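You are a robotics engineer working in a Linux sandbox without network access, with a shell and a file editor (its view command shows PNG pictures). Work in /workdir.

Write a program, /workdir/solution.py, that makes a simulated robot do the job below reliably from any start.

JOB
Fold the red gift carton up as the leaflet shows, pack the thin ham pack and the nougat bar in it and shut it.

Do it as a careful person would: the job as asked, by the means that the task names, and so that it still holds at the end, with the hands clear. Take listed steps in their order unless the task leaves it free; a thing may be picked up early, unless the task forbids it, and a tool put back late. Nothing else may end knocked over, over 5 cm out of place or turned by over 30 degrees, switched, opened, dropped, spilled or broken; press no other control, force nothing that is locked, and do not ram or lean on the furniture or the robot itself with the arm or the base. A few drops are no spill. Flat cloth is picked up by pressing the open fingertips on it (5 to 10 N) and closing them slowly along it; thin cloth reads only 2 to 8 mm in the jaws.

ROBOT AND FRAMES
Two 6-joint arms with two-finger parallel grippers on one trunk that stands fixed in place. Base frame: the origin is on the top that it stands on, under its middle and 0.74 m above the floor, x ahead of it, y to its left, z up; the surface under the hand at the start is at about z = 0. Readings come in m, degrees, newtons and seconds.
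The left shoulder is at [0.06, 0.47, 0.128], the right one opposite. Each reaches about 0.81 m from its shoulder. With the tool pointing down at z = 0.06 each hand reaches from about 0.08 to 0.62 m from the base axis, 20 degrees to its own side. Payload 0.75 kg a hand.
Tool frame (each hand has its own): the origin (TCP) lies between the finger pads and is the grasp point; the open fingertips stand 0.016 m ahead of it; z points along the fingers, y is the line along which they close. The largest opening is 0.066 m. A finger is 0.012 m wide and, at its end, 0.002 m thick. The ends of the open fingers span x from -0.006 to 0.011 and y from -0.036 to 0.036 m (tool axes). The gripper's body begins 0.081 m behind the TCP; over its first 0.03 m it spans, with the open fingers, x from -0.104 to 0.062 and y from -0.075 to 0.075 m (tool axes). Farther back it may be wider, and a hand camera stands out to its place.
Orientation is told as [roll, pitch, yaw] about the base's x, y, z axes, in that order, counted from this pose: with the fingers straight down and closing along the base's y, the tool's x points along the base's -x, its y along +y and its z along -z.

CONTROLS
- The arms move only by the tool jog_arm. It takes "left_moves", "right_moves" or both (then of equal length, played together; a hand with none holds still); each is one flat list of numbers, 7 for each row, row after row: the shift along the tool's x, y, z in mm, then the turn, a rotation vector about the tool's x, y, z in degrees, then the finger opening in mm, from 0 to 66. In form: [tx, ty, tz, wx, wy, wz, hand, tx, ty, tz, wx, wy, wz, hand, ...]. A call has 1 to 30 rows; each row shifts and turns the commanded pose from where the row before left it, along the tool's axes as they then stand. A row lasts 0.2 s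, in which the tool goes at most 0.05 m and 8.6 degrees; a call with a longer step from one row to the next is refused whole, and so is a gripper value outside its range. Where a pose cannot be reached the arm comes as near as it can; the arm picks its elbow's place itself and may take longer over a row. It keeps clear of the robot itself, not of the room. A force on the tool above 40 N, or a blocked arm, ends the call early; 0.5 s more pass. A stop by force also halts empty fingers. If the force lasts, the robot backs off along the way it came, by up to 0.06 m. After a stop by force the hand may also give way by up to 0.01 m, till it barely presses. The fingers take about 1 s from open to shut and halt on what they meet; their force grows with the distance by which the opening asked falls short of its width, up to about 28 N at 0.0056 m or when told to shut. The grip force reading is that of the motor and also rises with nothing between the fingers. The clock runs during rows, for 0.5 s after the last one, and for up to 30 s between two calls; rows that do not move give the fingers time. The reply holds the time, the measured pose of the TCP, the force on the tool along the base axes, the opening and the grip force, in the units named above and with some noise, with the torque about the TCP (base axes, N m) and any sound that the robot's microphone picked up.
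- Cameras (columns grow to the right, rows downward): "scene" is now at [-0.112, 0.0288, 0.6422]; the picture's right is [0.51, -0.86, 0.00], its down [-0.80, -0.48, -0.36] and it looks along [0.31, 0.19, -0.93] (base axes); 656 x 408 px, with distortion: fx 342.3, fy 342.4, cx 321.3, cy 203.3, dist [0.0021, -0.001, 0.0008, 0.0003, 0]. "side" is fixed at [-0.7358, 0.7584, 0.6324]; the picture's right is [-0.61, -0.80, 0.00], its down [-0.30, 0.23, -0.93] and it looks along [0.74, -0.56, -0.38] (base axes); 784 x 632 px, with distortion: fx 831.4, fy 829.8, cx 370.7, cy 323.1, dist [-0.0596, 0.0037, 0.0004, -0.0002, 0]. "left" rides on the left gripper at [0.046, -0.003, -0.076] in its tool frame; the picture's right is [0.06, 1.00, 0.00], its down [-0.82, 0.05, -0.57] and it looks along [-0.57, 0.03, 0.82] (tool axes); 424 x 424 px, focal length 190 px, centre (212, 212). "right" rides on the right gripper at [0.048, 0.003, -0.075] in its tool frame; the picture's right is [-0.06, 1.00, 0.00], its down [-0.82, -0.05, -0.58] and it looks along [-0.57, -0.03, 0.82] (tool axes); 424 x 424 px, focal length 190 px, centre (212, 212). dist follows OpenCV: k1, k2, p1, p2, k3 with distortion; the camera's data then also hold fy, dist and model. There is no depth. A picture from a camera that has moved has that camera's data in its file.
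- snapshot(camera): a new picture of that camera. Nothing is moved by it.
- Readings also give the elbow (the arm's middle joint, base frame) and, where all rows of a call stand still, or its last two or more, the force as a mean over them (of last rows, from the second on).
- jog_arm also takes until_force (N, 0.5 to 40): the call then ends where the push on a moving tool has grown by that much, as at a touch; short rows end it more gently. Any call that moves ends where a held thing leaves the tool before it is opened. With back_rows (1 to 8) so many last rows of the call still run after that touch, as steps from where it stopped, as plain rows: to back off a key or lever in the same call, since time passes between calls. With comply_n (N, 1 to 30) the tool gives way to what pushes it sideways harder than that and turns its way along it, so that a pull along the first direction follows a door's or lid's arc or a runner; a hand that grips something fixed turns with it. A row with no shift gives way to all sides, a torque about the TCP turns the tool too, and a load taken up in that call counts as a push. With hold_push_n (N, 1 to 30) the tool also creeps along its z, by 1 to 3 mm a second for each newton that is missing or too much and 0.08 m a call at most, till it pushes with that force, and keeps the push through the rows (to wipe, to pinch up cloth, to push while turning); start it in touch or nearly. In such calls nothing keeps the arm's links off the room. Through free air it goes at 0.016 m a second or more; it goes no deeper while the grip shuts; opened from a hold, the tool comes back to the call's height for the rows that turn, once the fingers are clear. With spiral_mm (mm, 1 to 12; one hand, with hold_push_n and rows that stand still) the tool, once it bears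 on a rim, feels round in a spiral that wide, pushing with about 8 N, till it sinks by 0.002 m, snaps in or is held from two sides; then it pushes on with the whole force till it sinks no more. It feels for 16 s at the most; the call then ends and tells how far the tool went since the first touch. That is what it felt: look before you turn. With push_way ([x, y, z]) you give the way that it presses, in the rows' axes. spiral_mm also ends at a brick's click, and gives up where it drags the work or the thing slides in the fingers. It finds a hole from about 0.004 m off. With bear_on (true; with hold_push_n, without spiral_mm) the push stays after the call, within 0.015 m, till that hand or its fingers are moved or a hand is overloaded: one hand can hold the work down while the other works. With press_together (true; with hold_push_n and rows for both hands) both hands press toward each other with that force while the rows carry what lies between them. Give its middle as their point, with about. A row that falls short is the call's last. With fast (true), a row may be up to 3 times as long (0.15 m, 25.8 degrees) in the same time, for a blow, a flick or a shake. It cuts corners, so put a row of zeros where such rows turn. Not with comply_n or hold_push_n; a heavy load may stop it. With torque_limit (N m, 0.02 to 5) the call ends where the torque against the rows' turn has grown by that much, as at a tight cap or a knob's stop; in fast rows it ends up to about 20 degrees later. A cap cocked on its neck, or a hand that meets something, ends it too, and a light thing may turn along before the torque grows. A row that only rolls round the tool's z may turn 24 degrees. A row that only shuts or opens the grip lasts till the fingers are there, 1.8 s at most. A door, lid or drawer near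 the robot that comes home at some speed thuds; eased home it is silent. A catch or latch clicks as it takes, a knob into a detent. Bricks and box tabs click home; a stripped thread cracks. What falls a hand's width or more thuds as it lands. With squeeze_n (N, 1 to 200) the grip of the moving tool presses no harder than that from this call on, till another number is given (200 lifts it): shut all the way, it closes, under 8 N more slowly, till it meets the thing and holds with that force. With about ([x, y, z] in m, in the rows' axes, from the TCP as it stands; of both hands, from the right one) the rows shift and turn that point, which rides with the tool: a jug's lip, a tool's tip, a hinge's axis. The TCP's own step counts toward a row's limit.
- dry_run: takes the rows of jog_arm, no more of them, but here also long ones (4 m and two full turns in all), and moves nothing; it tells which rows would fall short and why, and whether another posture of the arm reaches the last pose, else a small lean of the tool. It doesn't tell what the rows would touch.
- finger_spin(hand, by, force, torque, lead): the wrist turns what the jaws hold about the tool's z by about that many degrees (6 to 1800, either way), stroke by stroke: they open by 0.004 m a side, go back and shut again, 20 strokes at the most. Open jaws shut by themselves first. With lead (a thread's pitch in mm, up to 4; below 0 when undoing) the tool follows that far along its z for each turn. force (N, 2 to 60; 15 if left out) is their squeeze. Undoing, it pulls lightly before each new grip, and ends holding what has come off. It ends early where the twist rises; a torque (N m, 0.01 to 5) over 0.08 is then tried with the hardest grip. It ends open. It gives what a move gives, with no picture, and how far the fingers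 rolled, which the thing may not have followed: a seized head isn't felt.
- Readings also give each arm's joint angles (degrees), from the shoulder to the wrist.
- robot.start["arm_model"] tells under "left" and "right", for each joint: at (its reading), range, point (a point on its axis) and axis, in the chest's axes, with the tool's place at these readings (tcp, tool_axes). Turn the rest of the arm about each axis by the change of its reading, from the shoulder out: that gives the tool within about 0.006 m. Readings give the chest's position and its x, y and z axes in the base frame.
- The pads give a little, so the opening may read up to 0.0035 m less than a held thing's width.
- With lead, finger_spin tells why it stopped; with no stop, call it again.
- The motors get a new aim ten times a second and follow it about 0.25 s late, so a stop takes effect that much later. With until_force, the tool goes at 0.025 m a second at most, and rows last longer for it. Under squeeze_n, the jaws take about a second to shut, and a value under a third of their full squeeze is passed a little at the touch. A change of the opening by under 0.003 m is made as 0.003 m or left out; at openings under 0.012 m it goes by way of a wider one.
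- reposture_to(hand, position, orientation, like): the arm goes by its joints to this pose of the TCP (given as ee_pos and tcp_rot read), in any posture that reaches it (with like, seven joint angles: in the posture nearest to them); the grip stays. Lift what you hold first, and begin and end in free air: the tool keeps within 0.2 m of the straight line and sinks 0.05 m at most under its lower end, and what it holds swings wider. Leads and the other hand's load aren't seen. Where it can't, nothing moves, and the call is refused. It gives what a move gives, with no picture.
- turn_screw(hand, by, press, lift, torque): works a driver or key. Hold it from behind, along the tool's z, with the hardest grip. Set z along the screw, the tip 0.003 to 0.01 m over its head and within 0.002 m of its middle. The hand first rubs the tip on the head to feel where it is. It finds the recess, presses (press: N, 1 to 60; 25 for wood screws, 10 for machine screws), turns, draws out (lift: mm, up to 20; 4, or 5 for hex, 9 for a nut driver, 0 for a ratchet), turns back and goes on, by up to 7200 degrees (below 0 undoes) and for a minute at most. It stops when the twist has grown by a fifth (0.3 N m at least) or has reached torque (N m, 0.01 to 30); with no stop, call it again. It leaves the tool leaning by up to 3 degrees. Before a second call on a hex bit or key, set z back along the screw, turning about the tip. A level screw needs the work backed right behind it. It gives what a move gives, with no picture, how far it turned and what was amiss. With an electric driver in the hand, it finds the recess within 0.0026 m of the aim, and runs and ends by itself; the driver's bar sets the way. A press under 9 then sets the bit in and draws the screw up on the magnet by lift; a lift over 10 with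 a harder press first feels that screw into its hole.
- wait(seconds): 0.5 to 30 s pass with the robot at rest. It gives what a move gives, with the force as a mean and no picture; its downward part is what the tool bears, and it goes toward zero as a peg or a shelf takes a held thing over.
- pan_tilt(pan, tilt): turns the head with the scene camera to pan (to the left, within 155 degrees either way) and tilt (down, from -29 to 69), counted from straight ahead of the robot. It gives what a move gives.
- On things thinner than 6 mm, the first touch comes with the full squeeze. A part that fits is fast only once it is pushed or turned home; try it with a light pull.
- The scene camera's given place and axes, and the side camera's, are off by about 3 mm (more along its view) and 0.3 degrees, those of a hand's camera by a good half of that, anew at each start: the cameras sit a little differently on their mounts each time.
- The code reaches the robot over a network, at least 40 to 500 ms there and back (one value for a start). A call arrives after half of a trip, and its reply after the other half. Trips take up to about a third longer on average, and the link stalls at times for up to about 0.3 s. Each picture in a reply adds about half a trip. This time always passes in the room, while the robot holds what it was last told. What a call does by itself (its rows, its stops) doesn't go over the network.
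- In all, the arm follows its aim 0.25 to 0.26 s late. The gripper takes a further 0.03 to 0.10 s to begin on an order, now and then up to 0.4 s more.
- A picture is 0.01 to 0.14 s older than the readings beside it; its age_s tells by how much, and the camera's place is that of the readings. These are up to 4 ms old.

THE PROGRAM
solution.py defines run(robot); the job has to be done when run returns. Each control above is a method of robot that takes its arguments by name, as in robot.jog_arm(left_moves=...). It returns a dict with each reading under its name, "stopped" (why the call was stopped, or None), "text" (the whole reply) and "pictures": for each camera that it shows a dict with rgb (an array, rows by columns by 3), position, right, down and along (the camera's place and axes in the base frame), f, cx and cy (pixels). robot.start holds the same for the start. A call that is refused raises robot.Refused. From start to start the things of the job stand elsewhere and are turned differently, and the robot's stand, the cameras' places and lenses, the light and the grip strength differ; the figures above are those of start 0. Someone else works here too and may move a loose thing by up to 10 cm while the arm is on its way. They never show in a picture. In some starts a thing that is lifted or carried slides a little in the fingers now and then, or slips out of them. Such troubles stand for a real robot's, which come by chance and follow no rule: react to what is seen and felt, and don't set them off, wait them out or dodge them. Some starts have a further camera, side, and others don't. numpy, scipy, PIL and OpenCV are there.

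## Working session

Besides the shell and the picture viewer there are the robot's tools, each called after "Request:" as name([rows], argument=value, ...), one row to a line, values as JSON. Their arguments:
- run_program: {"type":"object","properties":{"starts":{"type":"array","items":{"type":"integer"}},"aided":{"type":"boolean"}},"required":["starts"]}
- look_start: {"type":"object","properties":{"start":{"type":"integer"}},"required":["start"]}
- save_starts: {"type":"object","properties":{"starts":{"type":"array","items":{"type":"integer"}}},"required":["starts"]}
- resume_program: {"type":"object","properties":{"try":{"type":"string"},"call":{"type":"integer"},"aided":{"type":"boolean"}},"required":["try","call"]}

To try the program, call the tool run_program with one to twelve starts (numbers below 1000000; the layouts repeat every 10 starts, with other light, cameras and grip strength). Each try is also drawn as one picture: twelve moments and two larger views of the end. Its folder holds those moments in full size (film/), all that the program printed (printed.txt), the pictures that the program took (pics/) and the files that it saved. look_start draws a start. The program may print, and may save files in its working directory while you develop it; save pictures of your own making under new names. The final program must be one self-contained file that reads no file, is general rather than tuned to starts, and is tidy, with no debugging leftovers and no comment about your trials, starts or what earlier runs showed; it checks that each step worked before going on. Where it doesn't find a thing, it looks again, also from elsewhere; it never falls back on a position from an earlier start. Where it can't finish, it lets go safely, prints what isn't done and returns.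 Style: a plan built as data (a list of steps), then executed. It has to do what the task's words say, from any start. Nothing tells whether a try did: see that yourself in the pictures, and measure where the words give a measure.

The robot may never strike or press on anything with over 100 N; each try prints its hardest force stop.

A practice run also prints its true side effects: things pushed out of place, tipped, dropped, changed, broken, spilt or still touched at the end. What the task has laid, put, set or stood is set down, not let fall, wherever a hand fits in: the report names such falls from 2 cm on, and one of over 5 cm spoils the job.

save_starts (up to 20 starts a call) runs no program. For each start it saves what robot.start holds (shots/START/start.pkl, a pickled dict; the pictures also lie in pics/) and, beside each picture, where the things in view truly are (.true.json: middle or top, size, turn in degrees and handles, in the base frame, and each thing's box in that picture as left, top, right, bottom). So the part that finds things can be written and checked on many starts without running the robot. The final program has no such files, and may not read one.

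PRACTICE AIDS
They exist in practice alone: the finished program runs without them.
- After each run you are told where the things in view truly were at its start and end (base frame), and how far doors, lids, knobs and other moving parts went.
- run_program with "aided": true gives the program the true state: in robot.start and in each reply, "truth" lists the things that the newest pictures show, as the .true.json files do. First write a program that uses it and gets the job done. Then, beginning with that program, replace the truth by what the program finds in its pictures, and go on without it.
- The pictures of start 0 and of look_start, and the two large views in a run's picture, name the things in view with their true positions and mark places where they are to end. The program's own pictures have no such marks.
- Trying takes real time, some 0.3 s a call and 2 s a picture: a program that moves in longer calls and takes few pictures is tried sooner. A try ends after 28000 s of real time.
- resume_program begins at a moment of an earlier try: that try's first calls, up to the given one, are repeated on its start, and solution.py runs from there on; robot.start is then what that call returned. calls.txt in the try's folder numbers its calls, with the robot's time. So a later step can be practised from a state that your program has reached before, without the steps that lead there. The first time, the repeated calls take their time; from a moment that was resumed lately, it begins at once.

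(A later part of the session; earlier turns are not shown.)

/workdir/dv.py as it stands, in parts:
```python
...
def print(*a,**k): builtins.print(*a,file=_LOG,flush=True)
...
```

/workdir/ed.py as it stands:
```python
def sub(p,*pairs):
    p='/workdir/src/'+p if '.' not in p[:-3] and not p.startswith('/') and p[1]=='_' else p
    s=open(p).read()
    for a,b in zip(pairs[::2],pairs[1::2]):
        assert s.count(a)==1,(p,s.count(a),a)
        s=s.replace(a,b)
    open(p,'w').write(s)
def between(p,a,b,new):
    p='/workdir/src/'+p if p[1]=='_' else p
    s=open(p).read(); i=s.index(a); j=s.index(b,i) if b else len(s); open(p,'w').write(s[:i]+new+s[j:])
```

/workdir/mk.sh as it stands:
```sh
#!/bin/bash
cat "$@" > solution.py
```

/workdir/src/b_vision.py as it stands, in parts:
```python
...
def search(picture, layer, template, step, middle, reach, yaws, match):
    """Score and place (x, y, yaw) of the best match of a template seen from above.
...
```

```bash
cd /workdir && cat > /tmp/t.py <<'EOF'
import re,glob,collections,numpy as np
rows=collections.defaultdict(list)
for f in sorted(glob.glob('runs/0[78]*_start*/log.txt')):
    prev=''
    for l in open(f):
        m=re.match(r'\s+find\[c(\d+)\] (\w+):\d+ (.*?) r(\(.*?\)|\d+) ([-\d.]+) at\[(.*?)\] (?:err\[(.*?)\])?',l)
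        if m:
            e=np.array(m[7].split(),float) if m[7] else None
            low='low' if re.search(r'\s28\.\]',prev) else 'high'
            key=(m[2],m[3],m[4],low if m[2]=='look_down_at' else '')
            ok=e is not None and np.hypot(*e[:2])<16
            rows[key].append((float(m[5]),ok,f[5:-8],m[1]))
        elif 'mv[' in l: prev=l
for k,v in sorted(rows.items()):
    g=sorted(x for x in v if x[1]); b=sorted((x for x in v if not x[1]),reverse=True)
    print(k,len(g),'true: lowest',[(x[0],x[2][:3]+'/'+x[2][9:]+'@'+x[3]) for x in g[:6]],'| false',len(b),[(x[0],x[2][:3]+'/'+x[2][9:]+'@'+x[3]) for x in b[:4]])
EOF
python - < /tmp/t.py; ls runs/087_start156/pics | head -30 | tr '\n' ' '
```

```text
('locate', 'ham pack', '520', '') 157 true: lowest [(0.64, '079/136@375'), (0.65, '079/136@74'), (0.65, '087/156@91'), (0.66, '070/56@367'), (0.66, '070/56@56'), (0.66, '087/156@393')] | false 0 []
('locate', 'nougat bar', '520', '') 251 true: lowest [(0.24, '086/142@203'), (0.73, '075/106@39'), (0.75, '075/119@41'), (0.76, '086/150@117'), (0.76, '086/150@120'), (0.76, '087/159@41')] | false 6 [(0.36, '086/142@179'), (0.35, '086/142@191'), (0.34, '086/142@183'), (0.31, '086/142@199')]
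('look_down_at', 'ham pack', '60', 'high') 100 true: lowest [(0.64, '070/32@367'), (0.67, '070/32@52'), (0.68, '086/142@235'), (0.7, '079/122@57'), (0.7, '079/133@375'), (0.71, '070/42@52')] | false 0 []
('look_down_at', 'ham pack', '60', 'low') 98 true: lowest [(0.21, '075/105@393'), (0.3, '070/45@370'), (0.3, '087/153@381'), (0.63, '079/125@420'), (0.63, '086/142@241'), (0.67, '075/102@62')] | false 2 [(0.14, '070/32@57'), (0.12, '079/124@430')]
('look_down_at', 'ham pack', '8', 'high') 100 true: lowest [(0.55, '070/32@367'), (0.64, '070/32@52'), (0.73, '075/113@383'), (0.73, '079/133@375'), (0.74, '070/42@52'), (0.74, '079/122@57')] | false 0 []
('look_down_at', 'ham pack', '8', 'low') 98 true: lowest [(0.21, '075/105@393'), (0.3, '087/153@381'), (0.47, '079/125@420'), (0.61, '070/44@404'), (0.68, '086/142@241'), (0.7, '070/32@371')] | false 2 [(0.11, '070/32@57'), (0.08, '079/124@430')]
('look_down_at', 'nougat bar', '60', 'high') 124 true: lowest [(0.7, '079/133@42'), (0.73, '087/162@39'), (0.74, '070/42@34'), (0.75, '075/113@44'), (0.76, '070/69@40'), (0.77, '070/32@34')] | false 0 []
('look_down_at', 'nougat bar', '60', 'low') 118 true: lowest [(0.52, '087/156@62'), (0.56, '087/156@46'), (0.63, '087/152@422'), (0.65, '070/42@369'), (0.65, '070/56@44'), (0.65, '075/102@419')] | false 1 [(0.69, '079/136@46')]
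('look_down_at', 'nougat bar', '8', 'high') 124 true: lowest [(0.79, '079/133@42'), (0.79, '086/130@124'), (0.79, '087/162@39'), (0.81, '070/42@365'), (0.81, '079/122@38'), (0.82, '070/42@34')] | false 0 []
('look_down_at', 'nougat bar', '8', 'low') 118 true: lowest [(0.5, '087/156@62'), (0.52, '087/156@46'), (0.63, '070/56@44'), (0.63, '075/102@419'), (0.63, '087/152@422'), (0.64, '070/32@394')] | false 1 [(0.73, '079/136@46')]
('offset_of', 'ham pack', '(60, 10)', '') 45 true: lowest [(0.54, '079/133@404'), (0.57, '075/106@374'), (0.57, '079/125@455'), (0.58, '087/159@439'), (0.59, '070/32@378'), (0.59, '075/119@432')] | false 0 []
('offset_of', 'ham pack', '(60, 24)', '') 50 true: lowest [(0.77, '075/106@378'), (0.79, '075/107@395'), (0.8, '070/57@372'), (0.8, '075/113@416'), (0.8, '075/113@417'), (0.8, '075/119@436')] | false 16 [(0.4, '075/103@392'), (0.1, '070/44@416'), (0.08, '083/121@437'), (0.08, '079/125@436')]
('offset_of', 'nougat bar', '(60, 10)', '') 44 true: lowest [(0.59, '079/122@420'), (0.62, '075/102@425'), (0.63, '087/152@428'), (0.64, '087/156@451'), (0.66, '070/42@375'), (0.68, '079/136@433')] | false 0 []
('offset_of', 'nougat bar', '(60, 24)', '') 46 true: lowest [(0.86, '079/122@424'), (0.88, '079/133@434'), (0.89, '079/124@495'), (0.89, '087/162@430'), (0.9, '087/152@432'), (0.91, '070/42@379')] | false 0 []
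000_left.json 000_left.png 000_right.json 000_right.png 000_scene.json 000_scene.png 000_side.json 000_side.png 010_scene.json 010_scene.png 011_scene.json 011_scene.png 013_left.json 013_left.png 016_left.json 016_left.png 019_left.json 019_left.png 023_left.json 023_left.png 032_right.json 032_right.png 034_right.json 034_right.png 037_right.json 037_right.png 040_right.json 040_right.png 043_right.json 043_right.png 
```

```bash
cd /workdir && ls src keep && grep -n "0\.55\|0\.58\|0\.5[0-9]" src/b_vision.py src/d_table.py src/c_cell.py | head -40
```

```text
keep:
a_motion_old.py
aid.py
geo_old.py
src_060
src_069
src_070
src_075
src_079
src_082
src_085
w1.py
w2.py
w3.py

src:
a_motion.py
b_vision.py
c_cell.py
d_table.py
e_fold.py
f_plan.py
src/d_table.py:63:        if score > 0.58:
src/d_table.py:97:    if score < 0.55:
```

```bash
cd /workdir && cat src/f_plan.py
```

```text
# ---------------------------------------------------------------- the plan

ATTEMPTS = 5
WEDGING = 43.0      # opened wider than this, the fingers wedge between the long walls and lift the carton
PLAN = [
    ("find the blank", find_blank, ()),
    ("calibrate roughly", calibrate, (VIEWS[::2], 2)),
    ("put the nougat bar aside", put_aside, (NOUGAT,)),
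    ("put the ham pack aside", put_aside, (HAM,)),
    ("slide the blank between the arms", slide_blank, ()),
    ("calibrate finely", calibrate, (VIEWS, 5)),
    ("crease the back wall's hinge", crease_back_hinge, (RIGHT,)),
    ("raise the front wall", raise_front_wall, (RIGHT,)),
    ("raise the back wall", raise_back_wall, (RIGHT,)),
    ("fold the right back ear in", fold_ear, (RIGHT, "back")),
    ("fold the right front ear in", fold_ear, (RIGHT, "front")),
    ("lift the right end flap", lift_end_flap, (RIGHT,)),
    ("close the right end", close_end, (RIGHT, ON_FLOOR_END)),
    ("lean the lid back", bend_lid, (LEFT, (-34, 0), (-11, 0))),
    ("fold the left back ear in", fold_ear, (LEFT, "back")),
    ("fold the left front ear in", fold_ear, (LEFT, "front")),
    ("lift the left end flap", lift_end_flap, (LEFT,)),
    ("close the left end", close_end, (LEFT, ON_END_WALL)),
    ("fold the left wing", fold_wing, (LEFT,)),
    ("fold the right wing", fold_wing, (RIGHT,)),
    ("fold the tuck flap", bend_lid, (RIGHT, *READY_TO_SHUT)),
    ("pack the ham", pack, (HAM, CARD)),
    ("pack the nougat", pack, (NOUGAT, CARD + HAM.size[2])),
    ("shut the lid", shut_lid, (RIGHT,)),
]


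def back_off(cell, hand):
    """Set down what a hand still carries, open it a little, and draw it back along its fingers."""
    if cell.arms[hand].gap == 0 and cell.width(hand) > NOUGAT.size[1] - 6:
        with suppress(Failed):
            cell.move(hand, To((*cell.pose(hand)[0][:2], GRIP_HEIGHT + 4), speed=25), carrying=True, until_force=8)
    tip, axes = cell.pose(hand)
    in_carton = cell.locked and np.all(np.abs(tip) < (65, 30, 50))
    cell.arms[hand].gap = min(WEDGING if in_carton else OPEN, cell.width(hand) + 10) * (cell.width(hand) > 1)
    cell.move(hand, To(push=SLACK, seconds=0.8), squeeze_n=FIRM)
    if tip[2] < 150:
        cell.move(hand, To(tip - 60 * axes[:, 2] + (0, 0, 10), speed=80))


def withdraw(cell):
    """Let go with both hands, from wherever they are, and take them clear."""
    if cell.shape:
        cell.use_carton_frame()
    for hand in sorted(SIDE, key=lambda hand: cell.holds[hand] is not None):
        try:
            if cell.holds[hand]:
                release(cell, hand)
            else:
                back_off(cell, hand)
            cell.park(hand)
        except (Failed, cell.robot.Refused) as trouble:
            print(f"The {hand} hand didn't get clear: {trouble}.")


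def carry_out(cell, name, action, arguments):
    for attempt in range(ATTEMPTS):
        try:
            action(cell, attempt, *arguments)
            return True
        except (Failed, ValueError, cell.robot.Refused) as trouble:
            print(f"Attempt {attempt + 1} to {name} failed: {trouble}.")
            withdraw(cell)
    return False


def run(robot):
    cell = Cell(robot)
    for index, step in enumerate(PLAN):
        if not carry_out(cell, *step):
            print("Not done: " + "; ".join(name for name, _, _ in PLAN[index:]) + ".")
            return
    withdraw(cell)
    print("The carton is folded, packed and shut.")
```

```bash
cd /workdir && cat src/d_table.py
```

```text
# ---------------------------------------------------------------- drawing things along the table

DRAG_FORCE, LIGHT_TOUCH, TABLE_FRICTION = 7, 3, 0.45


def leaning(hand, point, toward):
    """Tool axes for a hand at a point that leans a little toward an azimuth."""
    return aim(azimuth(SHOULDER[hand] - point), 15, toward)


def touch_down(cell, hand, point, force, axes):
    """Set the shut fingertips on something flat."""
    cell.move(hand, To(point * (1, 1, 2) + (0, 0, 42), axes, 0, free=True), To(point + (0, 0, 10)),
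              To(point + (0, 0, 1), speed=40), To(push=(0, 0, -force), seconds=0.4))


def drag(cell, hand, start, end, force=DRAG_FORCE):
    """With the fingertips on a thing, take it along, feeling its height anew at each stage."""
    for point in np.linspace(start, end, int(np.linalg.norm(end - start) / 60) + 2)[1:]:
        tip, _ = cell.pose(hand)
        push = on_table((0, 0, azimuth(point - tip)), (TABLE_FRICTION * force, 0, -force))
        cell.move(hand, To(tip, push=push), To((*point[:2], tip[2]), speed=45))


def lift_off(cell, hand):
    cell.move(hand, To(push=SLACK), To(cell.pose(hand)[0] + (0, 0, 30), speed=80))
    cell.park(hand)


# ---------------------------------------------------------------- handling the goods

GRIP_HEIGHT = 8.0
GENTLE, FIRM = 5, 200                   # the grip's squeeze
ALL_YAWS = range(0, 360, 10)
BY_THE_MAST = 150                       # nearer to the head's mast than this, the upright hand may have no room
SPARE_PLACES = {LEFT: ((90, 255, 90), (280, 490, 90), (330, 560, 0), (40, 190, 90)),
                RIGHT: ((90, -255, 90), (30, -190, 90))}
GOODS_AREA = ((-60, -420, 0), (450, -420, 0), (500, 0, 0), (450, 420, 0), (450, 720, 0), (-60, 720, 0))
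# Ways to take a thing that lies near an arm's base: lean, shift along the thing, and twist.
GRASPS = ((0, 0, 0), (20, 0, 0), (25, 20, 0), (30, 25, 15), (30, 25, -15), (35, 35, 25), (35, 35, -25))


def hand_for(place):
    return LEFT if place[1] > 0 else RIGHT


def goods_picture(cell, picture):
    """The picture with bare table where the carton is, and beyond where goods can lie."""
    picture, corners = copy(picture), np.array(GOODS_AREA, float)
    border = np.concatenate([np.linspace(a, b, 20) for a, b in zip(corners, np.roll(corners, -1, 0))])
    area = cv2.fillPoly(np.zeros(picture.card.shape, np.uint8), [picture.project(border).astype(np.int32)], 1)
    hidden = cv2.dilate(silhouette(cell.shape, picture), np.ones((3, 3), np.uint8)) >= area
    picture.tones = np.where(hidden[..., None], np.median(picture.tones[picture.wood > 0], 0), picture.tones)
    return picture


def locate(cell, goods):
    """Look the table over for a thing."""
    for picture in cell.survey():
        score, place = goods.find(goods_picture(cell, picture), (200, 100, goods.size[2]), 520, ALL_YAWS, 4)
        if score > 0.58:
            cell.places[goods] = place
            return place
    raise Failed(f"the {goods.name} isn't seen")


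def lengthwise(place, near):
    """Of the two azimuths along a thing, the one closer to `near`."""
    return near + wrap(2 * (place[2] - near)) / 2


def camera_side(hand, place):
    """The camera's side for jaws across a thing, with the gripper's long side away from the head's mast."""
    camera = lengthwise(place, azimuth(SHOULDER[hand][:2] - place[:2]))
    return camera + 180 * (np.linalg.norm(on_table((*place[:2], camera), (-100, 0, 0))) < 85)


def grasp_for(cell, hand, place, camera, attempt):
    """The spot on the table, the tool's axes and their lean with which the hand has room to take a thing."""
    camera = lengthwise(place, camera)
    margin = on_table((0, 0, azimuth(SHOULDER[hand] - place)), (6, 0, 0))
    cell.move(hand, To((*place[:2], 100), aim(camera), free=True))
    for lean, shift, twist in GRASPS[attempt // 2:]:
        spot, axes = on_table((*place[:2], camera), (-shift, 0, 0))[:2], aim(camera + twist) @ turn(y=lean)
        if cell.has_room(hand, margin + (*spot, 0), axes):
            return spot, axes, lean
    raise Failed(f"the {hand} hand has no room at {place[:2].round()}")


def look_down_at(cell, hand, goods):
    """Where the hand's camera shows a thing, near where it was last seen."""
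    picture = goods_picture(cell, cell.picture(hand))
    _, place = goods.find(picture, (*cell.places[goods][:2], goods.size[2]), 60, ALL_YAWS, 4)
    score, place = goods.find(picture, (*place[:2], goods.size[2]), 8, place[2] + np.arange(-8, 9, 2), 1)
    if score < 0.55:
        raise Failed(f"the {goods.name} isn't where it was")
    cell.places[goods] = place
    return place


def draw_goods(cell, goods, way, axes):
    """Draw a thing along by its top, from where the open hand has no room."""
    hand, top = hand_for(cell.places[goods]), on_table(cell.places[goods], (0, 0, goods.size[2]))
    cell.use_frame()
    touch_down(cell, hand, top, LIGHT_TOUCH, axes)
    drag(cell, hand, top, top + way, LIGHT_TOUCH)
    lift_off(cell, hand)


def pick(cell, goods, attempt):
    """Take a thing up from where it was last seen. Gives the hand that has it, and that hand's lean."""
    place = cell.places[goods]
    if attempt and np.linalg.norm(place[:2]) < BY_THE_MAST:
        way = on_table((120, np.copysign(180, place[1]), 0)) - on_table(place)
        draw_goods(cell, goods, way * min(1, 110 / np.linalg.norm(way)), aim(azimuth(place), 35, azimuth(place)))
        place = locate(cell, goods)
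    hand = hand_for(place)
    camera = camera_side(hand, place)
    cell.use_frame()
    cell.move(hand, To((*place[:2], 100), aim(camera), OPEN, free=True), To(seconds=0.4))
    place = look_down_at(cell, hand, goods)
    spot, axes, lean = grasp_for(cell, hand, place, camera, attempt)
    cell.move(hand, To((*spot, 70), axes, free=True), To((*spot, 28)), To(seconds=0.4))
    if cell.held_back(hand) > 9:
        raise Failed(f"something stops the hand over the {goods.name}")
    if max(apart(look_down_at(cell, hand, goods), place)) > 8:
        raise Failed(f"the {goods.name} has been moved")
    cell.move(hand, To((*spot, GRIP_HEIGHT), speed=60))
    cell.move(hand, To(gap=0, seconds=2), squeeze_n=GENTLE)
    check_grip(cell, hand, goods)
    cell.move(hand, To((*spot, 40), speed=80), carrying=True)
    return hand, lean


def check_grip(cell, hand, goods):
    if abs(cell.width(hand) - goods.size[1]) > 6:
        raise Failed(f"the {goods.name} isn't in the hand")


def let_go_of(cell, hand):
    cell.arms[hand].gap = min(OPEN, cell.width(hand) + 5.5)
    cell.move(hand, To(seconds=0.8), squeeze_n=FIRM)


def room_round(cell, place):
    """How far a thing at `place` is from the blank's way to the work place and from the hands at work."""
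    start = place_of(cell.shape)
    outline = on_table(start, np.pad(np.concatenate(list(RIMS.values()))[:, 0], ((0, 0), (0, 1))))[:, :2]
    swept = outline + np.linspace(0, 1, 8)[:, None, None] * (TURNING_PLACE - on_table(start, PIVOT))[:2]
    to_hands = max(150 - place[0], abs(place[1]) - 400) + 30
    return min(np.linalg.norm(swept - place[:2], axis=-1).min() - 40,
               np.linalg.norm(TURNING_PLACE[:2] - place[:2]) - 260, to_hands)


def spare_place(cell, goods):
    """The best of the spare places on the side where a thing lies."""
    picture = goods_picture(cell, cell.picture(SCENE))

    def merit(spot):
        bare = picture.from_above(picture.wood, (*spot[:2], 0), spot[2], (65, 35), 5).mean()
        return min(room_round(cell, spot), 50) + 200 * min(bare, 0.9)

    return np.array(max(SPARE_PLACES[hand_for(cell.places[goods])], key=merit), float)


def set_down(cell, hand, lean, goods, spot):
    cell.move(hand, To((*spot[:2], 40), aim(camera_side(hand, spot)) @ turn(y=lean), free=True), carrying=True)
    cell.move(hand, To((*spot[:2], GRIP_HEIGHT - 1), speed=50), carrying=True)
    check_grip(cell, hand, goods)
    let_go_of(cell, hand)
    cell.move(hand, To((*spot[:2], 30), speed=80))
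    cell.park(hand)


def put_aside(cell, attempt, goods):
    """Move a thing out of the way of the work, if it lies in it."""
    cell.look()
    place = locate(cell, goods)
    if room_round(cell, place) > 45:
        return
    spot = spare_place(cell, goods)
    if apart(spot, place)[0] > 25:
        set_down(cell, *pick(cell, goods, attempt), goods, spot)
        if apart(locate(cell, goods), spot)[0] > 50:
            raise Failed(f"the {goods.name} isn't where it was put")


# ---------------------------------------------------------------- sliding the blank to the work place

TURNING_PLACE = np.array([310.0, 0.0, 0.0])
PIVOT = np.array([0.0, 25.0, 0.0])
SLIP = 1.2              # the fingertips go farther than the card


def draw_blank(cell, pivot, goal):
    hand, way = hand_for(pivot + goal), goal - pivot
    touch_down(cell, hand, pivot + (0, 0, CARD), DRAG_FORCE, leaning(hand, pivot, azimuth(SHOULDER[hand] - pivot)))
    drag(cell, hand, pivot, goal + way * min(SLIP - 1, 20 / np.linalg.norm(way)))
    lift_off(cell, hand)
    cell.shape = flat_blank(place_of(cell.shape) + way)


def turn_blank(cell, goal, angle):
    """Push an end flap sideways by its edge. The blank then turns about a point on its other half."""
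    place, sense = place_of(cell.shape), np.sign(angle)

    def turned(side, point, angle):
        centre = on_table(place, (-side * 100, 35, 0))
        return centre + turn(z=angle) @ (on_table(place, point) - centre)

    def path_for(side):
        steps = (-3 * sense, *np.linspace(0, angle, int(abs(angle) / 8) + 2))
        return np.array([turned(side, (side * 165, -side * sense * 44, 0), step) for step in steps])

    def drawback(option):
        """A fingertip that is pushed straight away from its shoulder digs into the table."""
        hand, side = option
        path = path_for(side)
        reach = np.linalg.norm((path - SHOULDER[hand])[:, :2], axis=1)
        outward = np.diff(reach) / np.linalg.norm(np.diff(path, axis=0), axis=1)
        return (np.linalg.norm(turned(side, PIVOT, angle) - goal) + 400 * max(0, outward.max() - 0.5)
                + 3 * max(0, reach.max() - 580) + 3 * max(0, 160 - path[:, 0].min()))

    hand, side = min(((hand, side) for hand in SIDE for side in (-1, 1)), key=drawback)
    path = path_for(side)
    touch_down(cell, hand, path[0], LIGHT_TOUCH, leaning(hand, path[0], azimuth(path[-1] - path[0])))
    height = (0, 0, cell.pose(hand)[0][2])
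    cell.move(hand, *(To(point + height, push=on_table((0, 0, azimuth(point - before)), (2, 0, -2)), speed=45)
                      for before, point in zip(path, path[1:])))
    lift_off(cell, hand)
    cell.shape = flat_blank((*turned(side, (0, 0, 0), angle)[:2], place[2] + angle))


def slide_blank(cell, attempt):
    """Draw and turn the blank with the fingertips to where both hands can work on it."""
    for _ in range(16):
        place = place_of(cell.look())
        pivot, angle = on_table(place, PIVOT), wrap(WORK_PLACE[2] - place[2])
        goal = TURNING_PLACE if abs(angle) > 25 else on_table(WORK_PLACE, PIVOT)
        cell.use_frame()
        if np.linalg.norm(goal - pivot) > (55 if abs(angle) > 2.5 else 12):
            draw_blank(cell, pivot, goal)
        elif abs(angle) > 2.5:
            turn_blank(cell, goal, angle / np.ceil(abs(angle) / 30))
        else:
            return
    raise Failed("the blank doesn't come to the work place")
```

```bash
cd /workdir && grep -n "def offset_of" -A95 src/e_fold.py
```

```text
360:def offset_of(cell, hand, goods, top, across):
361-    """Where along the carton the hand's camera shows a thing whose top is at that height; None if it doesn't."""
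362-    yaws = [cell.shape["yaw"] + half + angle for half in (0, 180) for angle in range(-15, 16, 3)]
363-    score, place = goods.find(cell.picture(hand), cell.origin + (0, 0, top), (60, across), yaws, 1.5, SHADED_CARD)
364-    return cell.to_frame(hand, on_table(place), np.eye(3))[0][0] if score > 0.55 else None
365-
366-
367-def pack(cell, attempt, goods, level):
368-    """Lay a thing in the middle of the carton, on what lies at the height `level`.
369-
370-    Only upright fingers have room to open between the walls.
371-    """
372-    over_the_wall = To((0, -95, 85), rolled(4, 0)), To((0, -3, 85))
373-
374-    def leave():
375-        cell.move(hand, To((20, -50, 95)), To((150, -90, 110)))
376-        cell.park(hand)
377-
378-    def lay_down():
379-        check_grip(cell, hand, goods)
380-        tip, _ = cell.pose(hand)
381-        slid = offset_of(cell, hand, goods, tip[2] + goods.size[2] - GRIP_HEIGHT, 10) or 0
382-        cell.move(hand, To((-slid, 1, 60)), To((-slid, 2.5, level + GRIP_HEIGHT + 3), speed=40), carrying=True)
383-        let_go_of(cell, hand)
384-        cell.move(hand, To((-slid, 0, 70), speed=80), To((0, -3, 95), speed=80))
385-
386-    for hand in SIDE:
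387-        release(cell, hand)
388-        cell.park(hand)
389-    cell.look()
390-    hand, offset = hand_for(cell.places[goods]), None
391-    if attempt:
392-        cell.move(hand, To((130, -100, 85), aim(0), 45, free=True), *over_the_wall)
393-        offset = offset_of(cell, hand, goods, level + goods.size[2], 24)
394-        if offset is None:
395-            leave()
396-    if offset is None:
397-        hand = pick_upright(cell, goods, attempt)
398-        cell.look()
399-        cell.move(hand, To((160, -130, 45), aim(0), free=True), To((0, -120, 45)), *over_the_wall, carrying=True)
400-        lay_down()
401-    elif abs(offset) > PLAY:
402-        raised = (52 - level) / 2 * (abs(offset) > 20)      # one end lies on a wall
403-        cell.move(hand, To((offset / 2, 1, 70), gap=54), To((offset / 2, 1, level + raised + GRIP_HEIGHT), speed=40))
404-        cell.move(hand, To(gap=0, seconds=2), squeeze_n=GENTLE)
405-        cell.move(hand, To((0, -3, 85), speed=50), carrying=True)
406-        lay_down()
407-    offset = offset_of(cell, hand, goods, level + goods.size[2], 24)
408-    leave()
409-    if offset is None or abs(offset) > PLAY:
410-        raise Failed(f"the {goods.name} isn't seen in the middle of the carton")
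411-
412-
413-def shut_lid(cell, attempt, hand):
414-    """Push the lid over, bend the tuck flap in between the jaws, guide it behind the front wall, and press."""
415-    def closing(lid, force, radial=0.0):
416-        return 0, radial * sin(lid) - force * cos(lid), -force * sin(lid) - radial * cos(lid)
417-
418-    def behind(lid, roll, out, gap, force=2.5, along=61, **pace):
419-        point = on_lid(lid, along, 2 + 6 * sin(out) * abs(sin(lid - roll))) if lid > 0 else on_lid(lid, 83.8) + (4, -23)
420-        return To((10, *point), rolled(roll, out), gap, closing(lid, force), BACK, **pace)
421-
422-    def caged(lid, tuck, depth, radial, seconds=0.8):
423-        """One fingertip on the lid and one on the flap, each at `depth` from the fold between them."""
424-        rear, fore = on_lid(lid, 84.8 - depth, 1.5), on_tuck(lid, tuck, depth + 1, 1.5)
425-        roll = azimuth(rear - fore)
426-        middle = (rear + fore) / 2 + 1.5 * np.array([-sin(roll), cos(roll)])
427-        return To((10, *middle), rolled(roll, 15), np.linalg.norm(rear - fore), closing(lid, 2.3, radial),
428-                  seconds=seconds)
429-
430-    holder = OTHER[hand]
431-    rest(cell, holder)
432-    if attempt:
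433-        rest(cell, hand)
434-        shape = cell.look({"lid": range(-49, 92, 10), "tuck": range(9, 110, 20)}, ALL_CAMERAS)
435-        cell.folds.update(lid=shape["lid"], tuck=shape["tuck"])
436-        if 0 < shape["lid"] < 58:       # the flap is outside, and the folds have lost their spring
437-            bend_lid(cell, 0, hand, *READY_TO_SHUT, ON_END_EDGE, 12)
438-    hold(cell, holder, ON_END_EDGE, attempt)
439-    cell.move(hand, To((150, 40, 200), rolled(-25, 40), 0, free=True), To((60, 120, 170)), To((10, 112, 102), speed=80))
440-    cell.move(hand, *(behind(lid, min(-27, -0.85 * lid), 31.6 - 0.3 * lid, 0, speed=60) for lid in range(-38, 53, 10)))
441-    if cell.held_back(hand) > 11:
442-        raise Failed("something stops the lid")
443-    cell.move(hand, behind(52, -46, 15, 63, along=54, seconds=1.6))
444-    cell.move(hand, caged(48, 58, 32, 0, 1.4), caged(46, 76, 31, 3), caged(45, 92, 30, 4), caged(45, 108, 29, 4),
445-              caged(45, 122, 28, 3))
446-    cell.move(hand, caged(56, 122, 28, 3), caged(67, 118, 28, 3))
447-    cell.move(hand, behind(71, 10, 15, 34, 3, seconds=1), behind(73, -12, 15, 48, 3, seconds=1))
448-    rest(cell, holder)
449-    cell.move(hand, behind(80, -12, 15, 48, 4, speed=40), behind(90, -12, 15, 48, 5, speed=40),
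450-              To(push=(0, 0, -8), seconds=0.6))
451-    cell.pause(6)
452-    cell.move(hand, To(push=SLACK), To(cell.pose(hand)[0] + (0, 0, 25), speed=80), To((150, -30, 130)))
453-    rest(cell, hand)
454-    cell.pause(4)
455-    cell.folds.update(lid=91, tuck=89)
```

```bash
cd /workdir && python - <<'E'
from ed import *
sub('d_table.py','if score > 0.58:','if score > 0.53:')
sub('d_table.py','if score < 0.55:','if score < 0.45:')
sub('e_fold.py','if score > 0.55 else None','if score > 0.5 else None')
E
./mk.sh src/*.py; awk 'length>120' solution.py | wc -l; wc solution.py; python -c "import ast;ast.parse(open('solution.py').read())"; cp -r src keep/src_088; cp solution.py keep/solution_088.py; cat src/a_motion.py
```

```text
0
 1675  9954 79995 solution.py
"""Fold the gift carton, pack the ham and the nougat in it, and shut it.

Lengths are in mm, angles in degrees and forces in N unless a name says otherwise.
The carton's frame has its origin under the middle of the floor panel, x along the
long walls, y toward the lid and z up.
"""
import re
from contextlib import suppress
from copy import copy
from dataclasses import dataclass, replace

import cv2
import numpy as np
from scipy.optimize import least_squares
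from scipy.spatial.transform import Rotation

LEFT, RIGHT = "left", "right"
OTHER = {LEFT: RIGHT, RIGHT: LEFT}
SIDE = {LEFT: -1, RIGHT: 1}


class Failed(Exception):
    """A step could not be carried out."""


# ---------------------------------------------------------------- geometry

def turn(x=0.0, y=0.0, z=0.0):
    """Matrix of a rotation vector in degrees."""
    return cv2.Rodrigues(np.radians([float(x), float(y), float(z)]))[0]


def turn_vector(matrix):
    return np.degrees(Rotation.from_matrix(matrix).as_rotvec())


def cos(angle):
    return np.cos(np.radians(angle))


def sin(angle):
    return np.sin(np.radians(angle))


def wrap(angle):
    return (angle + 180.0) % 360.0 - 180.0


def azimuth(vector):
    return np.degrees(np.arctan2(vector[1], vector[0]))


def on_table(place, point=(0.0, 0.0, 0.0)):
    """Where a point of a thing at `place` (x, y, yaw) is."""
    return np.array([place[0], place[1], 0.0]) + np.asarray(point) @ turn(z=place[2]).T


def apart(place, other):
    """The distance and the angle between two places."""
    return np.hypot(place[0] - other[0], place[1] - other[1]), abs(wrap(place[2] - other[2]))


def aim(camera, lean=0.0, toward=0.0):
    """Tool axes: fingers down, the hand camera on the side `camera` (an azimuth),
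    then the gripper's body leant by `lean` toward the azimuth `toward`."""
    return (turn(-lean * sin(toward), lean * cos(toward), 0) @ turn(z=camera)
            @ np.diag([1.0, -1.0, -1.0]))


def tilt(camera, out, front):
    """Tool axes with the gripper's body leant outward and toward the front."""
    return aim(camera, np.hypot(out, front), azimuth((out, -front)))


def rolled(roll, out):
    """Tool axes leant outward, the jaws' line then turned about the lid's hinge."""
    return turn(x=roll) @ aim(0, out, 0)


# ---------------------------------------------------------------- the arms

SHOULDER = {LEFT: np.array([60.0, 470.0, 128.0]), RIGHT: np.array([60.0, -470.0, 128.0])}
UPPER_ARM, FOREARM, HAND_LENGTH = np.array([60.0, 0.0, 300.0]), 300.0, 199.7
FLANGE = np.array([[0.0, 0.0, 1.0], [0.0, 1.0, 0.0], [-1.0, 0.0, 0.0]])
POINTING_DOWN = np.diag([-1.0, 1.0, -1.0])
FINGERTIP = np.array([3.0, 0.0, 16.0])
OPEN = 66.0
SLACK = (0, 0, 0)       # no push
JOINT_SIGN = {LEFT: np.array([-1, 1, 1, -1, 1, -1]), RIGHT: np.ones(6)}
JOINT_LOW = np.array([-172.0, -101.0, 22.0, -172.0, 8.0, -172.0])
JOINT_HIGH = np.array([172.0, 67.0, 175.0, 172.0, 123.0, 172.0])
STIFFNESS = np.radians([108.0, 250.0, 255.0, 53.0, 104.0, 25.0])   # N m per degree
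FRICTION_LAG = np.array([0.31, 0.08, 0.48, 0.19, 0.12, 0.32])
LAG_PER_LOAD = np.array([0.0, 0.147, 0.0, 0.0, 0.0, 0.0])


def chain(hand, q):
    """Fingertip, tool axes, joint axes and joint places for the joint angles q."""
    waist = turn(z=q[0])
    upper = waist @ turn(y=q[1])
    fore = upper @ turn(y=q[2] - 90)
    rolled = fore @ turn(x=q[3])
    bent = rolled @ turn(y=q[4])
    axes = bent @ turn(x=q[5]) @ FLANGE
    shoulder = SHOULDER[hand]
    elbow = shoulder + upper @ UPPER_ARM
    wrist = elbow + fore[:, 0] * FOREARM
    tip = wrist + axes[:, 2] * HAND_LENGTH + axes @ FINGERTIP
    joint_axes = np.array([waist[:, 2], waist[:, 1], waist[:, 1], fore[:, 0], rolled[:, 1], bent[:, 0]])
    return tip, axes, joint_axes, np.array([shoulder, shoulder, elbow, wrist, wrist, wrist])


def forward(hand, q):
    return chain(hand, q)[:2]


def inverse(hand, tip, axes):
    """The joint angles for a pose, with the elbow up and the wrist bent down; None if out of range."""
    wrist = tip - axes @ FINGERTIP - axes[:, 2] * HAND_LENGTH - SHOULDER[hand]
    upper = np.linalg.norm(UPPER_ARM)
    crook = np.degrees(np.arctan2(UPPER_ARM[0], UPPER_ARM[2]))
    stretch = (wrist @ wrist - upper ** 2 - FOREARM ** 2) / (2 * upper * FOREARM)
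    if abs(stretch) > 1:
        return None
    bend = np.degrees(np.arccos(stretch))
    q0 = azimuth(wrist)
    q1 = np.degrees(np.arctan2(np.hypot(*wrist[:2]), wrist[2])
                    - np.arctan2(FOREARM * sin(bend), upper + FOREARM * stretch)) - crook
    q2 = bend + crook
    m = (turn(z=q0) @ turn(y=q1 + q2 - 90)).T @ axes @ FLANGE.T
    q = np.r_[q0, q1, q2, np.degrees([np.arctan2(m[1, 0], -m[2, 0]), np.arccos(np.clip(m[0, 0], -1, 1)),
                                      np.arctan2(m[0, 1], m[0, 2])])]
    return q if np.all(q > JOINT_LOW) and np.all(q < JOINT_HIGH) else None


def nearest(hand, tip, axes, near, stride):
    """Joint angles within `stride` of `near` for a pose; at the arm's limits the tool's axes give a little."""
    def misses(q):
        reached, reached_axes = forward(hand, q)
        return np.r_[reached - tip, turn_vector(axes.T @ reached_axes) / 5]

    q = inverse(hand, tip, axes)
    if q is None or np.abs(q - near).max() > stride:
        low, high = np.maximum(JOINT_LOW, near - stride), np.minimum(JOINT_HIGH, near + stride)
        result = least_squares(misses, np.clip(near, low + 0.1, high - 0.1), bounds=(low, high), xtol=1e-3)
        if np.linalg.norm(result.fun) > 5:
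            raise Failed(f"the {hand} hand cannot reach {tip.round()}")
        q = result.x
    return q


def joint_loads(hand, q, push):
    """Joint torques (N m): from the arm's own weight, and from pushing with the fingertip."""
    tip, axes, joint_axes, places = chain(hand, q)
    shoulder, elbow, wrist = places[0], places[2], places[3]
    centres = np.array([(shoulder + elbow) / 2, (elbow + wrist) / 2, wrist + 0.15 * (elbow - wrist),
                        wrist + 40 * axes[:, 2], tip - axes @ [28, 0, 121]])
    weights = np.array([3.98, 2.84, 1.99, 1.42, 3.41])
    carried = np.arange(1, 6)[None, :] >= np.arange(6)[:, None]
    levers = np.cross(joint_axes[:, None], centres[None] - places[:, None]) / 1000
    return -(levers[..., 2] * carried) @ weights, np.cross(joint_axes, tip - places) @ push / 1000


@dataclass
class To:
    """A waypoint; what is left out stays as it was.

    With `jaw` (a direction) the point is that of the fingertip on that side, not the
    middle between the two. `push` is the force to bear on whatever is there. `free`
    goes there by the joints instead of along a straight line.
    """
    point: object = None
    axes: object = None
    gap: float = None
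    push: object = None
    jaw: object = None
    speed: float = 130.0
    seconds: float = 0.0
    free: bool = False


class Arm:
    """One arm: its calibration, its aim, and the rows that take it to a new aim."""

    def __init__(self, hand, reading):
        self.hand = hand
        self.offset = np.zeros(6)       # true joint angles less the read ones
        self.gap = min(OPEN, 1000 * reading[hand + "_gripper_width"])
        self.adopt(reading)

    def read_pose(self, reading):
        axes = Rotation.from_euler("xyz", reading[self.hand + "_tcp_rot"], degrees=True).as_matrix()
        axes = axes @ POINTING_DOWN
        return 1000 * np.array(reading[self.hand + "_ee_pos"]) + axes @ FINGERTIP, axes

    def read_joints(self, reading):
        coarse = np.delete(reading[self.hand + "_joint angles"], 2) * JOINT_SIGN[self.hand]
        fine = inverse(self.hand, *self.read_pose(reading))
        return coarse if fine is None or np.abs(fine - coarse).max() > 2 else fine

    def adopt(self, reading):
        """Take the measured pose as the aim, as the robot does after a stop."""
        self.q = self.read_joints(reading) + self.offset
        self.sent = self.read_pose(reading)
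        self.lag, self.push = np.zeros(6), np.zeros(3)

    def command(self, q, push):
        """The pose to ask for so that the soft arm comes to q and pushes as wanted."""
        weight, pushing = joint_loads(self.hand, q, push)
        lag = (FRICTION_LAG + LAG_PER_LOAD * np.abs(weight)) * self.lag
        asked = q - self.offset + lag + (pushing - weight) / STIFFNESS
        return forward(self.hand, np.clip(asked, JOINT_LOW - 2, JOINT_HIGH + 2))

    def poses_to(self, tip, axes, gap, push, way):
        """The poses to ask for, one for each row, on the way to a new aim."""
        tip0, axes0 = forward(self.hand, self.q)
        q0, gap0, push0 = self.q, self.gap, self.push
        twist = turn_vector(axes0.T @ axes)
        if way.free:
            goal = nearest(self.hand, tip, axes, q0, 360)
            change = np.abs(goal - q0)
            count = max(change[:3].sum() / 4, change[1:].sum() / 9, np.linalg.norm(twist) / 6)
        else:
            count = np.linalg.norm(twist) / min(7, way.speed / 8)
        count = max(count, np.linalg.norm(tip - tip0) / (0.2 * way.speed),
                    np.linalg.norm(push - push0) / 7, way.seconds / 0.2, 1)
        count = int(np.ceil(count - 1e-6))
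        poses = []
        for share in np.arange(1, count + 1) / count:
            if way.free:
                q = q0 + share * (goal - q0)
            else:
                q = nearest(self.hand, tip0 + share * (tip - tip0), axes0 @ turn(*(share * twist)), self.q, 40)
            self.lag = np.clip(self.lag + (q - self.q) / 0.08, -1, 1)
            self.q, self.gap, self.push = q, gap0 + share * (gap - gap0), push0 + share * (push - push0)
            poses.append((*self.command(q, self.push), self.gap))
        return poses

    def row_toward(self, tip, axes, gap):
        """One row from the last pose sent toward this one, and whether it gets there."""
        tip0, axes0 = self.sent
        centre0 = tip0 - axes0 @ FINGERTIP
        shift, twist = tip - axes @ FINGERTIP - centre0, turn_vector(axes0.T @ axes)
        count = int(max(np.linalg.norm(shift) / 49, np.linalg.norm(twist) / 8.5)) + 1
        axes = axes0 @ turn(*(twist / count))
        self.sent = centre0 + shift / count + axes @ FINGERTIP, axes
        return [round(float(value), 4) for value in (*(axes0.T @ shift / count), *(twist / count), gap)], count == 1


class Rig:
    """Both arms, moved in a frame on the table.

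    In the carton's frame the left hand's waypoints are mirrored, so that +x is each
    hand's own side and one set of figures serves both ends of the carton.
    """

    def __init__(self, robot):
        self.robot = robot
        self.reading, self.clicks = robot.start, 0
        self.arms = {hand: Arm(hand, robot.start) for hand in SIDE}
        self.use_frame()

    def use_frame(self, place=(0.0, 0.0, 0.0), mirrored=False):
        self.origin = on_table(place)
        self.frame = {hand: turn(z=place[2]) @ np.diag([SIDE[hand] if mirrored else 1, 1, 1]) for hand in SIDE}

    def to_base(self, hand, point, axes):
        frame = self.frame[hand]
        return self.origin + frame @ point, frame @ axes @ np.diag([1, round(np.linalg.det(frame)), 1])

    def to_frame(self, hand, point, axes):
        frame = self.frame[hand]
        return frame.T @ (point - self.origin), frame.T @ axes @ np.diag([1, round(np.linalg.det(frame)), 1])

    def pose(self, hand):
        """The middle between the fingertips and the tool's axes, by the latest reading."""
        arm = self.arms[hand]
        return self.to_frame(hand, *forward(hand, arm.read_joints(self.reading) + arm.offset))

    def held_back(self, hand):
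        """How far a hand is from its aim."""
        return np.linalg.norm(self.pose(hand)[0] - self.to_frame(hand, *forward(hand, self.arms[hand].q))[0])

    def width(self, hand):
        return 1000 * self.reading[hand + "_gripper_width"]

    def plan(self, hand, ways):
        """An arm as it is after the waypoints, and the poses that take it through them."""
        arm, poses = copy(self.arms[hand]), []
        for way in ways:
            tip, axes = self.to_frame(hand, *forward(hand, arm.q))
            axes = axes if way.axes is None else way.axes
            gap = arm.gap if way.gap is None else way.gap
            push = arm.push if way.push is None else self.frame[hand] @ np.array(way.push, float)
            if way.point is not None:
                tip = np.array(way.point, float)
                if way.jaw is not None:
                    tip -= axes[:, 1] * np.sign(axes[:, 1] @ way.jaw) * gap / 2
            poses += arm.poses_to(*self.to_base(hand, tip, axes), gap, push, way)
        return arm, poses

    def can_move(self, hand, *ways):
        try:
            self.plan(hand, ways)
        except Failed:
            return False
        return True

    def move(self, hand, *ways, carrying=False, **options):
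        """Play the waypoints. Card that leaves the fingers is no reason to stop, unless `carrying`."""
        arm, poses = self.plan(hand, ways)
        self.arms[hand], done = arm, 0
        while done < len(poses):
            rows, aims = [], []
            while done < len(poses) and len(aims) < 30:
                row, arrived = arm.row_toward(*poses[done])
                rows += row
                aims.append(done)
                done += arrived
            self.note(self.robot.jog_arm(**{hand + "_moves": rows}, **options))
            trouble = self.reading["stopped"] or "".join(re.findall(r"out of reach", self.reading["text"]))
            row = re.search(r"row (\d+).*left the tool", trouble)
            if row and not carrying:
                done = aims[min(int(row[1]), len(aims)) - 1]
                self.send(OTHER[hand], *self.arms[OTHER[hand]].sent)
                self.send(hand, *poses[done][:2])
            elif trouble:
                self.anchor()
                raise Failed(f"a move ended early ({trouble.split(';')[0]})")

    def make_up(self, hand):
        """Push harder by what it takes to bring a hand that is held back to its aim."""
        arm = self.arms[hand]
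        _, _, joint_axes, places = chain(hand, arm.q)
        tip, reached = forward(hand, arm.q)[0], forward(hand, arm.read_joints(self.reading) + arm.offset)[0]
        levers = np.radians(np.cross(joint_axes, tip - places))
        softness = levers.T @ (np.degrees(levers) / 1000 / STIFFNESS[:, None])
        extra = np.clip(np.linalg.solve(softness, tip - reached), -8, 8)
        self.move(hand, To(push=self.frame[hand].T @ (arm.push + extra), seconds=0.6))

    def note(self, reading):
        self.reading = reading
        self.clicks += len(re.findall(r"heard:.*click", reading["text"]))

    def pause(self, seconds):
        self.note(self.robot.wait(seconds=seconds))

    def send(self, hand, tip, axes):
        """Ask for a pose outright: a stop makes both arms forget the one that their rows count from."""
        self.note(self.robot.reposture_to(
            hand=hand, position=list((tip - axes @ FINGERTIP) / 1000),
            orientation=list(Rotation.from_matrix(axes @ POINTING_DOWN).as_euler("xyz", degrees=True)),
            like=list(self.reading[hand + "_joint angles"])))
        self.arms[hand].sent = tip, axes

    def settle(self, hand, *ways):
        """Move through free air, and there clear the small errors that the rows have added up."""
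        self.move(hand, *ways)
        self.send(hand, *self.arms[hand].sent)

    def anchor(self):
        """Have both hands stay where they are."""
        for arm in self.arms.values():
            arm.adopt(self.reading)
        for hand, arm in self.arms.items():
            self.send(hand, *arm.command(arm.q, arm.push))

    def has_room(self, hand, point, axes):
        """Whether the hand gets straight to a pose without meeting the robot's own body."""
        arm, q = self.arms[hand], inverse(hand, *self.to_base(hand, np.array(point, float), axes))
        if q is None:
            return False
        (tip0, axes0), (tip, axes) = arm.sent, arm.command(q, arm.push)
        shift = axes0.T @ (tip - axes @ FINGERTIP - tip0) + FINGERTIP
        row = [float(value) for value in (*shift, *turn_vector(axes0.T @ axes), OPEN)]
        return "fall short" not in self.robot.dry_run(**{hand + "_moves": row})["text"]
```

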